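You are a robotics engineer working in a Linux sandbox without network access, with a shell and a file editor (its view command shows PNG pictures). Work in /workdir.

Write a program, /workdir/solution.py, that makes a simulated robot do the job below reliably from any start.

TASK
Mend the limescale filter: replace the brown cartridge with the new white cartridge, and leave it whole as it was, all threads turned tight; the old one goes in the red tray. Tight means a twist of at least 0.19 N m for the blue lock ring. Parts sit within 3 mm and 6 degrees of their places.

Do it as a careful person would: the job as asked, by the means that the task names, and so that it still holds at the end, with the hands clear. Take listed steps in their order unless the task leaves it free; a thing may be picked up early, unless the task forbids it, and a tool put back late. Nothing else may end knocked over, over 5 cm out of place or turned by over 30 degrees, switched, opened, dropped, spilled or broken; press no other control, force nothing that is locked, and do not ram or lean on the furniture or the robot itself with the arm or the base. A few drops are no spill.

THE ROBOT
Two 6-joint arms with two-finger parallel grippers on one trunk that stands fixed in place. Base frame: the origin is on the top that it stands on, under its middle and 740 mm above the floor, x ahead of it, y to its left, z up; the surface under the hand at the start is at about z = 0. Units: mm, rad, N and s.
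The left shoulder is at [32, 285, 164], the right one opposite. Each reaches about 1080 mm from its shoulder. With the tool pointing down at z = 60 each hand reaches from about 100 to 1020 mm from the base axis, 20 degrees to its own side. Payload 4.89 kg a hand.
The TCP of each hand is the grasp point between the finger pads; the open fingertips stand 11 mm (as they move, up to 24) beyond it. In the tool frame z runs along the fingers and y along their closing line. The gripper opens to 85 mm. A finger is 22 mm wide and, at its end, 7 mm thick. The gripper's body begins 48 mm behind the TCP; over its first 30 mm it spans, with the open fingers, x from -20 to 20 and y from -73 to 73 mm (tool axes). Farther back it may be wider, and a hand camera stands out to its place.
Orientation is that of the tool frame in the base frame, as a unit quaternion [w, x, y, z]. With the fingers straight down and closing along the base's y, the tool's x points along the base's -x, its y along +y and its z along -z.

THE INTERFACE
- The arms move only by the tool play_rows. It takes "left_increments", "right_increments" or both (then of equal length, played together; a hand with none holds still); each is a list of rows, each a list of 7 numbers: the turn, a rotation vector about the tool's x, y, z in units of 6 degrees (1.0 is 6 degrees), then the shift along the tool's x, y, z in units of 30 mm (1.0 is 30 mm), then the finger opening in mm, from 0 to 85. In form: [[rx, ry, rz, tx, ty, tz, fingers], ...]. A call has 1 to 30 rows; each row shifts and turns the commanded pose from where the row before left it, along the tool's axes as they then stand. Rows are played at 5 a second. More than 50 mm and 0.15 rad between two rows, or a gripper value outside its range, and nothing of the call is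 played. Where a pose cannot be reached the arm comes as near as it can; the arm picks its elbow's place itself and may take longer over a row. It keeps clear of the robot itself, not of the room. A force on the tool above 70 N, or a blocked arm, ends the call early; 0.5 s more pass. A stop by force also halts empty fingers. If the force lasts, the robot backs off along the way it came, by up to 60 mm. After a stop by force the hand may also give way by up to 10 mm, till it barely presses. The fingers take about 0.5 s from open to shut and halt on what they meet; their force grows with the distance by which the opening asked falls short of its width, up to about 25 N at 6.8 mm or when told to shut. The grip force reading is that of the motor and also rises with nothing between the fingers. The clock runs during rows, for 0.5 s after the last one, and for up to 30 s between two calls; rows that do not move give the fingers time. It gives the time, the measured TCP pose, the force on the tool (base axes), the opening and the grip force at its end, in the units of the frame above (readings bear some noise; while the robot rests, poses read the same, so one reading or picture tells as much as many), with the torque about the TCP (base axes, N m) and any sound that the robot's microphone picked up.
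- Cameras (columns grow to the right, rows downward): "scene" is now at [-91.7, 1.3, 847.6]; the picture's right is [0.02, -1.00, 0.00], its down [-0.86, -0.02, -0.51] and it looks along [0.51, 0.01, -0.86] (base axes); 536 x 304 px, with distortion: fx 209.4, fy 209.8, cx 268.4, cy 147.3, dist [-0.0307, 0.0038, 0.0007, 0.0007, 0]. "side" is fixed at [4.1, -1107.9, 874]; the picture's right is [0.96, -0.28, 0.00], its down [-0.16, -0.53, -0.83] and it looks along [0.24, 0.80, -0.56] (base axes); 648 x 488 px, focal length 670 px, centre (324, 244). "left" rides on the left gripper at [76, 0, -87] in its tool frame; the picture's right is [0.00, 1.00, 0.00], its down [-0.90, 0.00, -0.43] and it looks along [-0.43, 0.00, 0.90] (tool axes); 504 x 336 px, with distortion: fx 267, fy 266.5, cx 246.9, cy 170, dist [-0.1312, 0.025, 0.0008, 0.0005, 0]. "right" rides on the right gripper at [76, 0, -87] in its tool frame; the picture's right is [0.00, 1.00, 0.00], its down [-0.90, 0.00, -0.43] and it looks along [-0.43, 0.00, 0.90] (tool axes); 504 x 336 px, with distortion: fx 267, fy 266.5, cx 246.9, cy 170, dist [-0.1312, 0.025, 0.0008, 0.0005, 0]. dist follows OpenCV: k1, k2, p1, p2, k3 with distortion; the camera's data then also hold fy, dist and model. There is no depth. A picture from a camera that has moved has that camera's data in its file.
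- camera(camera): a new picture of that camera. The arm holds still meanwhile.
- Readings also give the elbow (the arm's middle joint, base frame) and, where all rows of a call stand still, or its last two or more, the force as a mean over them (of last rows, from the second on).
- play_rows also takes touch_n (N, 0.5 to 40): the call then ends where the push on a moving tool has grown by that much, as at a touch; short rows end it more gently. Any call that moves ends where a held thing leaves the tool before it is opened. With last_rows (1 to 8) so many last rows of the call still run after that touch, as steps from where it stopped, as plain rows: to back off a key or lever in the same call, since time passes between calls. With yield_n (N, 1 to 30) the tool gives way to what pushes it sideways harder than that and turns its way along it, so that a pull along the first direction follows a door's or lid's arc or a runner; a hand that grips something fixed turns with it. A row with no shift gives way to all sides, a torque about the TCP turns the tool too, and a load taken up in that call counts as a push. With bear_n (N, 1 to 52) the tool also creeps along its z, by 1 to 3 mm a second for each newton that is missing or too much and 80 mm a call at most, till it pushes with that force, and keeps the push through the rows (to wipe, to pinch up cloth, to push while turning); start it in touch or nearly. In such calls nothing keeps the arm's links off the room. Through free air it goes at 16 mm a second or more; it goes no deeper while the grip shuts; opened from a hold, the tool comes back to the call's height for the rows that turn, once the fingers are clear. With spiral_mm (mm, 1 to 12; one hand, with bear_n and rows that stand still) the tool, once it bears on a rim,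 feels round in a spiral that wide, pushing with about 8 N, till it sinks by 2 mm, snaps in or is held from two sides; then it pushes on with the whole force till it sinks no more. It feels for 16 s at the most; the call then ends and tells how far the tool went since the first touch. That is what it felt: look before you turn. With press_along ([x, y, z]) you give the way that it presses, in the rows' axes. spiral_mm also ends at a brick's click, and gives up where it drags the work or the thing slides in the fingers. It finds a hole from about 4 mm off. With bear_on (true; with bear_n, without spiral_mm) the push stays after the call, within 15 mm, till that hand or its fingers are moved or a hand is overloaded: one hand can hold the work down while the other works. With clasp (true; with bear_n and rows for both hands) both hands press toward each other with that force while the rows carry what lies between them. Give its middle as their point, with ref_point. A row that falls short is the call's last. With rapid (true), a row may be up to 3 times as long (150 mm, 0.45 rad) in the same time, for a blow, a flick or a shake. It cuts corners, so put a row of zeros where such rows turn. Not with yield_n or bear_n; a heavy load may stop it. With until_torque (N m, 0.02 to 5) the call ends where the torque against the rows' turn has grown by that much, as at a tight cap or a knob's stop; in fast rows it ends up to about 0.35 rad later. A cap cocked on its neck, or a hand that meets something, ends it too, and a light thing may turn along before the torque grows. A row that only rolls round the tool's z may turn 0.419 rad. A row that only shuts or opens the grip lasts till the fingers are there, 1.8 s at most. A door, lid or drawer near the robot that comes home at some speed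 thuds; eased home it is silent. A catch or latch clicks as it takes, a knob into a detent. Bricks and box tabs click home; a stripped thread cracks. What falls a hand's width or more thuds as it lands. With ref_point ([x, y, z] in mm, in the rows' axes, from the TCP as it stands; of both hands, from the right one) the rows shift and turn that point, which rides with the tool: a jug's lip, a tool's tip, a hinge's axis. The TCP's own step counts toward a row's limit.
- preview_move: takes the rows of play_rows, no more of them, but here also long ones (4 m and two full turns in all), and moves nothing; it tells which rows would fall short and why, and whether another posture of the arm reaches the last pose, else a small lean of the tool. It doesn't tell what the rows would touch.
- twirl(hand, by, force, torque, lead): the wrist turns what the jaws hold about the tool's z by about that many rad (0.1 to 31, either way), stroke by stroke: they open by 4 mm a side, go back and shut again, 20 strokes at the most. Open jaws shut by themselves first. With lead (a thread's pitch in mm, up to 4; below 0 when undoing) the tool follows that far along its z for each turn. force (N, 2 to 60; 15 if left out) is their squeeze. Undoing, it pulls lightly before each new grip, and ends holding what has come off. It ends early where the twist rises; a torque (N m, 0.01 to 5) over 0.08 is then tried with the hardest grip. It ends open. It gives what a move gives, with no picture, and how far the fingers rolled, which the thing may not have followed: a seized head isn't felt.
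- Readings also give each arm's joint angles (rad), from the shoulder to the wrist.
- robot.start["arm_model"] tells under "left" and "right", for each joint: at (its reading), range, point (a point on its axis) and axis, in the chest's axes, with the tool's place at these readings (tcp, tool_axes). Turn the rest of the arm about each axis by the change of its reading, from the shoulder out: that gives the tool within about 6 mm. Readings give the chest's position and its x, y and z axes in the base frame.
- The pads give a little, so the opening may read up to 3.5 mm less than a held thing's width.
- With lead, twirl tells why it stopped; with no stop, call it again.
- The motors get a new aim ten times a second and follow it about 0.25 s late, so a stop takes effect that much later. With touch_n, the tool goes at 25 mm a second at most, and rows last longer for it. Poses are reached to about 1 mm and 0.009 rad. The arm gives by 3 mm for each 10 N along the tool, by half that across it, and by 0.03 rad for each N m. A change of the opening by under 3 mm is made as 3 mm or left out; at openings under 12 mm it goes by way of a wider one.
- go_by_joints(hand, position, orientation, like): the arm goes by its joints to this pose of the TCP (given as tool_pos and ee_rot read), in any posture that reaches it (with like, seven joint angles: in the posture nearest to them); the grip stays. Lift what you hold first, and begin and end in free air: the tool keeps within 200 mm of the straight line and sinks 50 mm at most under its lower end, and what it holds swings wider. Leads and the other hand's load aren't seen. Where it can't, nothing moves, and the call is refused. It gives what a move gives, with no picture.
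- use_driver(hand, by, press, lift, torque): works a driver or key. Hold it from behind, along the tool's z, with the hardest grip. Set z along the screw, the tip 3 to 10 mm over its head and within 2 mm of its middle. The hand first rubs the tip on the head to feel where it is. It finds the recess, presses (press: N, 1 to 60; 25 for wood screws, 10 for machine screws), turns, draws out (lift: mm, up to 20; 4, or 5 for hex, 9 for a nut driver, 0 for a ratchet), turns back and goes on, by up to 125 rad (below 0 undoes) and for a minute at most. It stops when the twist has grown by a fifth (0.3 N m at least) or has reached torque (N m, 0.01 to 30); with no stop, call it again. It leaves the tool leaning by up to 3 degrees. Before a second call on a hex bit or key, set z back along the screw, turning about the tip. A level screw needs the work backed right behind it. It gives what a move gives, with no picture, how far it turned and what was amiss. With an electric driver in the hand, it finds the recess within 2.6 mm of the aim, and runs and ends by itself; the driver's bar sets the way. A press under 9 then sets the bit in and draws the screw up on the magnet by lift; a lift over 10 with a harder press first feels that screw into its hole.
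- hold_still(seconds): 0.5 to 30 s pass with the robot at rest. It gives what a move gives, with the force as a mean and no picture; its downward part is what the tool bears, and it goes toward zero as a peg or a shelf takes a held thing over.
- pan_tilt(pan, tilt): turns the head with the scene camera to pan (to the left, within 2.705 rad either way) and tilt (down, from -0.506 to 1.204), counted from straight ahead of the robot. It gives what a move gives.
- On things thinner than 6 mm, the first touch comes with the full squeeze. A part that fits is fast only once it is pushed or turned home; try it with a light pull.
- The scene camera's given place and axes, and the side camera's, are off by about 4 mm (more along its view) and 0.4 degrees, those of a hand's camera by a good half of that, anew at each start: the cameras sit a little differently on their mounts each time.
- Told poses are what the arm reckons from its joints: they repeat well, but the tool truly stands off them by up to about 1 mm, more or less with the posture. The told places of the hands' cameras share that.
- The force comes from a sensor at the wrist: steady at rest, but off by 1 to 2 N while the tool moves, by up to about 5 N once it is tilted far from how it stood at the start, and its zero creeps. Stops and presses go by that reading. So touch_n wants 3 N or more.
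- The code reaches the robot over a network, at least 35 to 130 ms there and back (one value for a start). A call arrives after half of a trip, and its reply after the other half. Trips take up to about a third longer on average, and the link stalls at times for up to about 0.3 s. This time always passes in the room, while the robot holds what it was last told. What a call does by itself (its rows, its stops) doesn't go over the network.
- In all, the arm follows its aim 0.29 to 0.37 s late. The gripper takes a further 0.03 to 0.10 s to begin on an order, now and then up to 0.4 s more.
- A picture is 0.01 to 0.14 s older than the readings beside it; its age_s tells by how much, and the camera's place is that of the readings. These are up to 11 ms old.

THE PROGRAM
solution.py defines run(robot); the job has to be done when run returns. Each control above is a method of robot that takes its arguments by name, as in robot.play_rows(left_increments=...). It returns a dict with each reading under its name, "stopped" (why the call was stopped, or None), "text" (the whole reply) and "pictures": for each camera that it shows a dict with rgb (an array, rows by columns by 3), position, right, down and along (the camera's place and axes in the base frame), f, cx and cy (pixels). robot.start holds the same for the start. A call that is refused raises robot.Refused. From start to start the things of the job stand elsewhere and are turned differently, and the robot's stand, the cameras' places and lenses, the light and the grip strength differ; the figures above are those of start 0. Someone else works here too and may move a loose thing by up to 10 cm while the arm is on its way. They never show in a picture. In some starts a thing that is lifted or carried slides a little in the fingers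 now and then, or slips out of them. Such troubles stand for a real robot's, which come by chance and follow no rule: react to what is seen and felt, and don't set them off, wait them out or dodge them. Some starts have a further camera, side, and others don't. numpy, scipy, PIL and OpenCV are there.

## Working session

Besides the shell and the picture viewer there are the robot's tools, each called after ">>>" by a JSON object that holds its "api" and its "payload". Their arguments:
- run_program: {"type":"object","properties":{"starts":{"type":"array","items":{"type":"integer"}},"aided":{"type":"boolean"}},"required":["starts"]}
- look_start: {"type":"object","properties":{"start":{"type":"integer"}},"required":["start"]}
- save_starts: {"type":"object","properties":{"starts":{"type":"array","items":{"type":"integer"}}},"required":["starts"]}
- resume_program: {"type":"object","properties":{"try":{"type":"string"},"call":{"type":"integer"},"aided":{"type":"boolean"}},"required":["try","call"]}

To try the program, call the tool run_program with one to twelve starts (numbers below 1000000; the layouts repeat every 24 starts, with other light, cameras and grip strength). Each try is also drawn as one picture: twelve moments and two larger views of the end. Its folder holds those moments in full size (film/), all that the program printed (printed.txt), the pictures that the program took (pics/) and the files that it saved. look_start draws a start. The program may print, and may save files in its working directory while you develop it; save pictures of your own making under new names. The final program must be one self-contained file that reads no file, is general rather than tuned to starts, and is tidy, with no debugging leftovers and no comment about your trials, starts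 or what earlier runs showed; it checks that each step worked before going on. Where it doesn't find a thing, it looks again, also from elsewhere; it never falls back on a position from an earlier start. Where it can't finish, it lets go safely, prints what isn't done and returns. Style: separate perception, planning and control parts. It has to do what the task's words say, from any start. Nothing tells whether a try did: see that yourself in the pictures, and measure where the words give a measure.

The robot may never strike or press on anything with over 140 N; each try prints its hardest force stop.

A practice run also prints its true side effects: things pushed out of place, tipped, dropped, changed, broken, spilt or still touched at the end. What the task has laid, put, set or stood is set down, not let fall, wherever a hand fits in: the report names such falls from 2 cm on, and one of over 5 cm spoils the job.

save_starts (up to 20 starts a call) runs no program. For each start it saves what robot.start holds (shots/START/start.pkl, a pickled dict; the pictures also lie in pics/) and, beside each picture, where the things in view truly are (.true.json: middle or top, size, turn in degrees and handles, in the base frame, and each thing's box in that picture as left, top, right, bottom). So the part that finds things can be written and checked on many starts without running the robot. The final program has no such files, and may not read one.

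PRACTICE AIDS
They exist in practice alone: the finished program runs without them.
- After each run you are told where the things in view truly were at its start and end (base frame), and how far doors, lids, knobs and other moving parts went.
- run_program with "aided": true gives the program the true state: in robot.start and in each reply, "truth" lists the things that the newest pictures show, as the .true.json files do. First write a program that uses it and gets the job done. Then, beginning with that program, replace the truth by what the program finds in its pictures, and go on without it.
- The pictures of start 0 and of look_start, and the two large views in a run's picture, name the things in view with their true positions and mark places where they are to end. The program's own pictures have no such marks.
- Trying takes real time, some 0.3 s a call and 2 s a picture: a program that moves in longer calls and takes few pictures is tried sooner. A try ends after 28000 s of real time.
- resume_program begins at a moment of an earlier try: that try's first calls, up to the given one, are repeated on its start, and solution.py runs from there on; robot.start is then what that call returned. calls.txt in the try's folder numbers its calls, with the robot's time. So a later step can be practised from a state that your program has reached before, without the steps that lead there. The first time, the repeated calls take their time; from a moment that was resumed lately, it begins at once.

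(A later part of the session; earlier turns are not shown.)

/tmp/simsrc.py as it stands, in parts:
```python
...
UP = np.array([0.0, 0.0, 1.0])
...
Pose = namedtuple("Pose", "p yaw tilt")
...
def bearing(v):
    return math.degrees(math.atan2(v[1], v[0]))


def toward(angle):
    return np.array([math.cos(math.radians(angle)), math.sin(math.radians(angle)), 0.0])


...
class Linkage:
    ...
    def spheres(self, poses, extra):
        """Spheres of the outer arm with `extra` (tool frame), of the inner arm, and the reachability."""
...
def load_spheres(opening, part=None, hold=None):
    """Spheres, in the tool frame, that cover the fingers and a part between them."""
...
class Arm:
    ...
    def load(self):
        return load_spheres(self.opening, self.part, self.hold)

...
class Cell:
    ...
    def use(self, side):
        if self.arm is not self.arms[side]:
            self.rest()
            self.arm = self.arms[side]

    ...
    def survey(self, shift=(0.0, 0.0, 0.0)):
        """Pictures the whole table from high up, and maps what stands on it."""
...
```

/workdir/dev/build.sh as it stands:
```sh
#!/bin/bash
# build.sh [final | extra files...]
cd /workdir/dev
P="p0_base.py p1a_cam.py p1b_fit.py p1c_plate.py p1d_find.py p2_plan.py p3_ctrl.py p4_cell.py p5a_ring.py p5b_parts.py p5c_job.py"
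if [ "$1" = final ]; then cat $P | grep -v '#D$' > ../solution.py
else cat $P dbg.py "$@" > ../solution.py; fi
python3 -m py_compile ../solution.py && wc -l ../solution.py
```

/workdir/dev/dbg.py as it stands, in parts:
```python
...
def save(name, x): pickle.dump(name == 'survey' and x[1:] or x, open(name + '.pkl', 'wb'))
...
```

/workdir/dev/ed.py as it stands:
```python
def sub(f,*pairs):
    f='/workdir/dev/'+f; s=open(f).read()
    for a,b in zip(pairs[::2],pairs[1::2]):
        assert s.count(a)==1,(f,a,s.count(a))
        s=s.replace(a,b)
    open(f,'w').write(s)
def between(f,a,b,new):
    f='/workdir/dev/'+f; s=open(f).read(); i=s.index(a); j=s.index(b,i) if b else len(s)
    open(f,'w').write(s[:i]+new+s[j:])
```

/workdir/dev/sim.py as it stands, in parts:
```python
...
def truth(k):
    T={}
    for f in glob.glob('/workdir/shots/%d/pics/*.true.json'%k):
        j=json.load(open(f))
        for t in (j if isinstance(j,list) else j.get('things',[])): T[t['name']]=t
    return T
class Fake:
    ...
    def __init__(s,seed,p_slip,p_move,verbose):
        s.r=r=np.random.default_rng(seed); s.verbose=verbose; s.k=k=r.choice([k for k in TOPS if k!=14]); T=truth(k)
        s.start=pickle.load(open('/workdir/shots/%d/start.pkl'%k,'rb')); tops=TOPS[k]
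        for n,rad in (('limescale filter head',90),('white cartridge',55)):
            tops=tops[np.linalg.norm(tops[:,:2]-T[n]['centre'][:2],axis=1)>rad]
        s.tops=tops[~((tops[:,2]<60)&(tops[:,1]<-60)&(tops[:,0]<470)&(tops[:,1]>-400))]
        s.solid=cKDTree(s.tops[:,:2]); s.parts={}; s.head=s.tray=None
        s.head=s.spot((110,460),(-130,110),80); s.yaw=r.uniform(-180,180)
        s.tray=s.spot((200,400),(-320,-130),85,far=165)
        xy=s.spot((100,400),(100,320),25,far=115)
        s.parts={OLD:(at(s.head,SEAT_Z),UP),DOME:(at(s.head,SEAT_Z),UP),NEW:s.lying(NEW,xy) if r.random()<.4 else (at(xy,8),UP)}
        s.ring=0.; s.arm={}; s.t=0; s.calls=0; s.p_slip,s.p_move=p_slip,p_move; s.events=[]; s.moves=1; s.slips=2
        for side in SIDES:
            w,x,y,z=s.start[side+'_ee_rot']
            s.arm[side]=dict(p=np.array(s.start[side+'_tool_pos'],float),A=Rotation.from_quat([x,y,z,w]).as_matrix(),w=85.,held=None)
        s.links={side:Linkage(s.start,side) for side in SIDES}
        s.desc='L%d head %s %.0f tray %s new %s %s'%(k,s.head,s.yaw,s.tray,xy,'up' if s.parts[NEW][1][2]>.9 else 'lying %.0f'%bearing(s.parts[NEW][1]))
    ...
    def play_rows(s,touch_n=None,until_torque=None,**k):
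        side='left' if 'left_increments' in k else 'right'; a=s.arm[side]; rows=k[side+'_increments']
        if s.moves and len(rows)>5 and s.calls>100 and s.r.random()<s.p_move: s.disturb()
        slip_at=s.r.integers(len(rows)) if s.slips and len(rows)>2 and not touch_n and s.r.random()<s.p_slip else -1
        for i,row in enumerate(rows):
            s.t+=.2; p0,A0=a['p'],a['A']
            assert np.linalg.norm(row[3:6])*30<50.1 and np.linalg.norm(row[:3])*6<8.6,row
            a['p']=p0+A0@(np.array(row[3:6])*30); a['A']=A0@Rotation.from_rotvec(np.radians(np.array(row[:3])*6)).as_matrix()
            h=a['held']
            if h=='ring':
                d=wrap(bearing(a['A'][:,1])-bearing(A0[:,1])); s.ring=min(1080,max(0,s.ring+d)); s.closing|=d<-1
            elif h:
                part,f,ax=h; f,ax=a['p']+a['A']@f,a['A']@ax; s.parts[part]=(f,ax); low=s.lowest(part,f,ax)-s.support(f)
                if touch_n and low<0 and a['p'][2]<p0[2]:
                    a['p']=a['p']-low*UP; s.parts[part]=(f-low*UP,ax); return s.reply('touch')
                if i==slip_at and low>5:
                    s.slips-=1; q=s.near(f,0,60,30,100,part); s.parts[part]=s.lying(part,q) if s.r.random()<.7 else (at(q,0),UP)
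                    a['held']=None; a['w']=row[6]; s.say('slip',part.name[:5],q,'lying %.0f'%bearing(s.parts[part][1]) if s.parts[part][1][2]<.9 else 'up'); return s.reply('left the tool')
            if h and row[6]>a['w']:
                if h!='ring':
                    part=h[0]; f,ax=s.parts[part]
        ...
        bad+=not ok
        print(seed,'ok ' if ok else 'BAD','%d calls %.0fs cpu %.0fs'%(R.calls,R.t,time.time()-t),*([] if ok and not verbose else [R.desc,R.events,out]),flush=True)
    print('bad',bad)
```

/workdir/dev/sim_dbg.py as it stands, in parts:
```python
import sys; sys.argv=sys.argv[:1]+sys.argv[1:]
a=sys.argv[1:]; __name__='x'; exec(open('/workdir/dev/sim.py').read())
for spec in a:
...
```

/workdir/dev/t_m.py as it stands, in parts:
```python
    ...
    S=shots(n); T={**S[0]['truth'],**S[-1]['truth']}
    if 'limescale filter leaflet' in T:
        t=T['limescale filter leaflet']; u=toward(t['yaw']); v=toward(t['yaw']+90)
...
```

View /workdir/runs/027_start61/film.png

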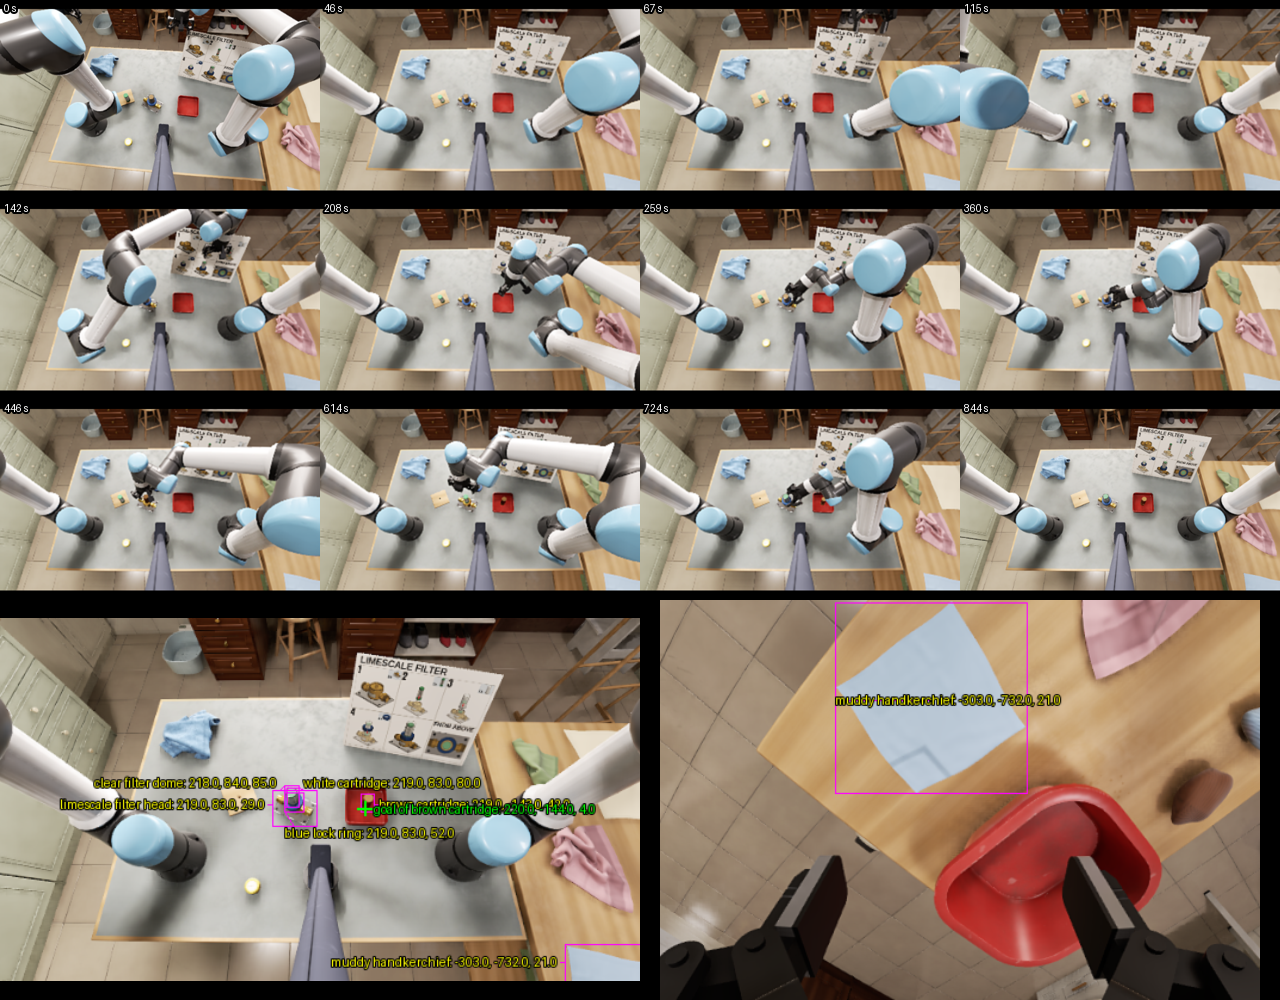

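```bash
cd /workdir/dev && cat > t_lf.py <<'EOF'
import sys; __name__='x'; exec(open('/workdir/dev/sim.py').read())
import matplotlib; matplotlib.use('Agg')
EOF
python3 -c "import matplotlib" 2>&1; cat > t_lf.py <<'EOF'
import sys; __name__='x'; exec(open('/workdir/dev/sim.py').read())
ims=[]
for f in sorted(glob.glob('/workdir/runs/02[67]*/survey.pkl')):
    k=int(f.split('start')[1].split('/')[0])%24; T=truth(k).get('limescale filter leaflet')
    if not T: continue
    pts,tops=pickle.load(open(f,'rb')); c=np.array(T['centre'])*(1,1,0); u,v=toward(T['yaw']),toward(T['yaw']+90)
    L=np.column_stack([(tops-c)@u,(tops-c)@v,tops[:,2]]); L=L[(np.abs(L[:,0])<260)&(np.abs(L[:,1])<140)]
    Q=np.column_stack([(pts-c)@u,(pts-c)@v,pts[:,2]]); Q=Q[(np.abs(Q[:,0])<260)&(np.abs(Q[:,1])<140)]
    im=np.full((310,830,3),255,np.uint8)
    for q in Q[::3]: im[int(np.clip(300-q[2],0,309)),int(q[0]+260)]=(170,170,170); im[int(np.clip(300-q[2],0,309)),int(q[1]+680)]=(170,170,170)
    for q in L: cv2.circle(im,(int(q[0]+260),int(300-q[2])),2,(255,0,0),-1); cv2.circle(im,(int(q[1]+680),int(300-q[2])),2,(255,0,0),-1)
    cv2.rectangle(im,(50,35),(470,300),(0,0,255)); cv2.rectangle(im,(680-96,35),(680+96,300),(0,0,255)); cv2.putText(im,f[14:25],(5,15),0,.5,(0,0,0))
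    ims.append(cv2.resize(im,None,fx=.6,fy=.6,interpolation=cv2.INTER_AREA))
    print(f[14:25],'u',L[L[:,2]>200,0].min(),L[L[:,2]>200,0].max(),'top',L[:,2].max())
ims=ims[:12]
from PIL import Image
Image.fromarray(np.vstack([np.hstack(ims[i:i+3]) for i in range(0,12,3)])).save('/tmp/lf.png')
EOF
python3 t_lf.py
```

```text
Traceback (most recent call last):
  File "<string>", line 1, in <module>
    import matplotlib
ModuleNotFoundError: No module named 'matplotlib'
026_start34 u -212.61244188751633 226.45743518819845 top 273.0
026_start35 u -212.08987821821592 208.5791548178343 top 273.0
026_start37 u -181.62181179264866 197.06109046447403 top 273.0
026_start39 u -218.17650854882223 146.79004887664507 top 259.0
026_start41 u -216.24245504524924 225.2244272692378 top 273.0
026_start42 u -218.80847315540422 214.13432465735949 top 273.0
026_start43 u -214.21821832872777 220.67776074887144 top 259.0
026_start45 u -216.85482713338038 220.97092384147209 top 273.0
027_start47 u -213.96548675015015 227.90080523991048 top 273.0
027_start57 u -213.02473058074128 211.99145790266928 top 273.0
027_start58 u -215.52320555896497 226.45743518819845 top 273.0
027_start61 u -178.95048585737703 199.73241639974566 top 273.0
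027_start63 u -218.17650854882223 215.96141292206403 top 273.0
027_start66 u -220.76165442023972 213.15773402494173 top 273.0
```

View /tmp/lf.png

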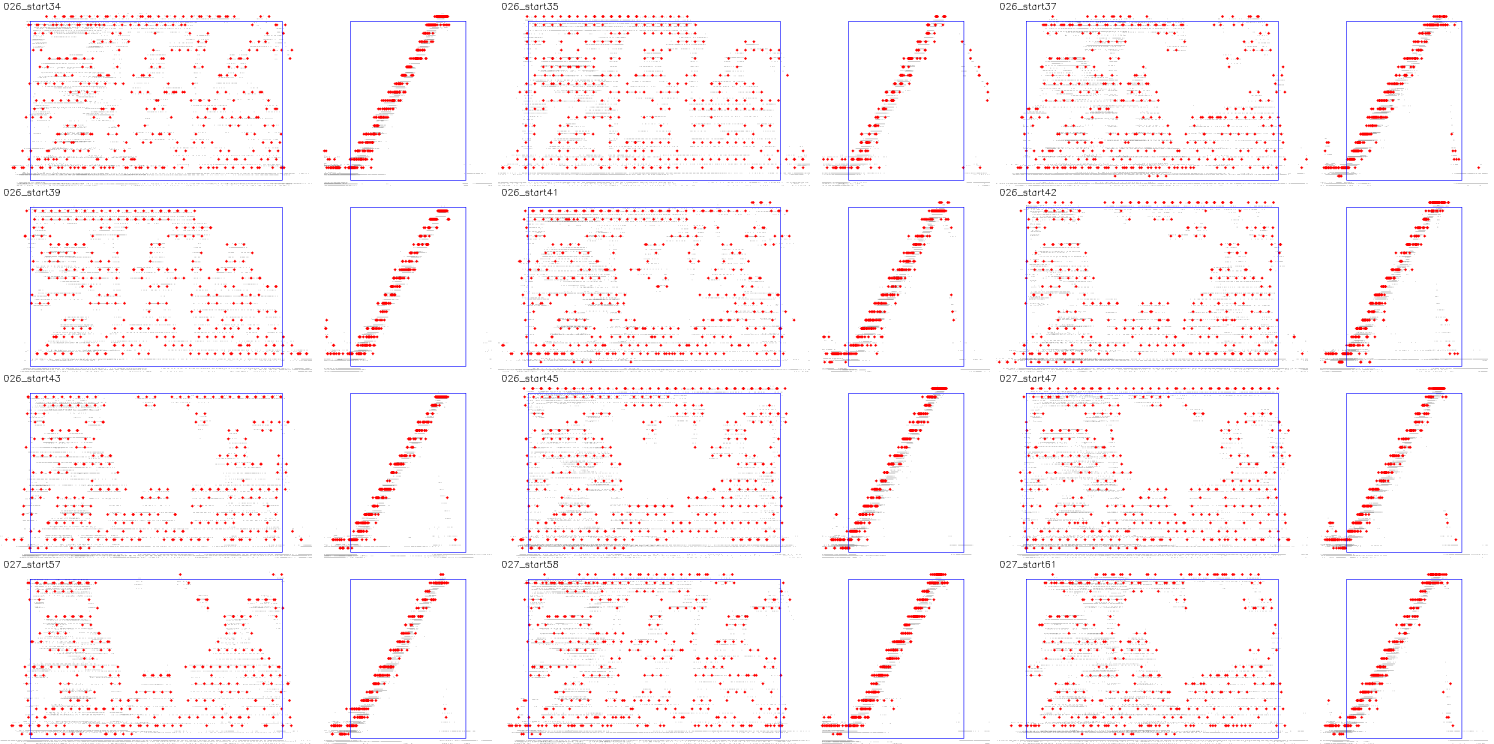

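```bash
cd /workdir/dev && python3 - <<'EOF'
from ed import *
sub('sim.py',"        s.links={side:","""        L=T['limescale filter leaflet']; c=np.array(L['centre'])*(1,1,0); u,v=toward(L['yaw']),toward(L['yaw']+90); s.leaf_gap=(999,)
        s.leaf=cKDTree([c+a*u+(v0+(62-v0)*h/265)*v+h*UP for a in np.arange(-210,211,7) for h in np.linspace(0,265,40) for v0 in (-95,96)])
        s.links={side:""",
"            h=a['held']\n","""            h=a['held']
            q=Pose(a['p'],bearing(a['A'][:,1])-90,math.degrees(math.atan2(a['A'][2,0],-a['A'][2,2]))); sp=np.concatenate(s.links[side].spheres([q],load_spheres(a['w']))[:3],1)[0]
            g=s.leaf.query(sp[:,:3])[0]-sp[:,3]
            if g.min()<s.leaf_gap[0]: s.leaf_gap=(round(g.min()),s.calls,side,int(g.argmin()),q.p,round(q.yaw),round(q.tilt))
""","'%d calls %.0fs cpu %.0fs'%(R.calls,R.t,time.time()-t),","'%d calls %.0fs cpu %.0fs'%(R.calls,R.t,time.time()-t),'L%d leaf'%R.k,*R.leaf_gap,")
EOF
export OMP_NUM_THREADS=1 OPENBLAS_NUM_THREADS=1; (timeout 540 python3 sim.py 1000 1090 0.0 0.0 > /tmp/s1.txt &  timeout 540 python3 sim.py 1100 1180 0.1 0.02 > /tmp/s2.txt; wait); grep -c ok /tmp/s1.txt /tmp/s2.txt; for f in /tmp/s1.txt /tmp/s2.txt; do echo; grep leaf $f | sort -n -k10 | head -12 | cut -c1-120; done
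```

```text
/tmp/s1.txt:84
/tmp/s2.txt:74

1027 ok  386 calls 551s cpu 4s L12 leaf -26 245 right 28 [474. 176.  62.] -15 60
1059 ok  356 calls 483s cpu 3s L12 leaf -18 330 left 11 [447.  45.  59.] -19 55
1026 ok  383 calls 502s cpu 2s L12 leaf -13 75 left 12 [369. -77.  91.] 7 55
1005 ok  372 calls 508s cpu 3s L22 leaf -6 73 left 12 [378.  45.  91.] -30 55
1037 ok  433 calls 575s cpu 5s L22 leaf -1 257 right 31 [489. 237.  92.] -15 60
1063 ok  397 calls 573s cpu 3s L22 leaf 3 85 left 12 [366.  51.  91.] -30 55
1040 ok  357 calls 479s cpu 2s L6 leaf 5 75 left 12 [431.  21.  91.] -22 55
1036 ok  365 calls 497s cpu 2s L16 leaf 7 76 left 2 [440. -24.  91.] -15 55
1056 ok  367 calls 487s cpu 2s L13 leaf 10 76 left 12 [362.  29.  91.] -23 55
1032 ok  357 calls 484s cpu 2s L22 leaf 12 76 left 11 [397.   4.  82.] -15 55
1074 ok  371 calls 513s cpu 7s L10 leaf 12 76 left 17 [429. -19.  75.] -22 55
1024 ok  349 calls 478s cpu 2s L10 leaf 15 76 left 17 [442.   7.  73.] -30 55

1153 ok  476 calls 681s cpu 14s L0 leaf -18 76 left 17 [400.  66.  73.] -30 55
1115 ok  505 calls 646s cpu 6s L0 leaf -17 85 right 25 [343. -43.  53.] 45 55
1138 ok  371 calls 501s cpu 2s L22 leaf -10 366 left 12 [354.  52.  91.] -37 55
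1120 ok  446 calls 660s cpu 8s L12 leaf -7 80 right 12 [369.  -7.  91.] -15 55
1174 ok  408 calls 542s cpu 4s L13 leaf -6 76 left 12 [364.  10.  91.] -23 55
1148 ok  423 calls 564s cpu 3s L0 leaf 9 76 left 9 [467.  41.  79.] -22 55
1106 ok  362 calls 493s cpu 2s L6 leaf 10 76 left 11 [474.  42.  75.] -30 55
1154 ok  357 calls 484s cpu 3s L3 leaf 11 73 left 11 [435. -39. 119.] -7 55
1179 ok  427 calls 569s cpu 3s L22 leaf 12 75 left 12 [313. -82.  91.] 8 55
1168 ok  424 calls 594s cpu 9s L16 leaf 13 379 right 28 [301.  65.  57.] 7 55
1158 ok  429 calls 631s cpu 4s L13 leaf 14 423 left 12 [425. 111.  91.] -60 55
1159 ok  397 calls 612s cpu 3s L22 leaf 14 87 left 17 [390.   7.  86.] -15 55
```

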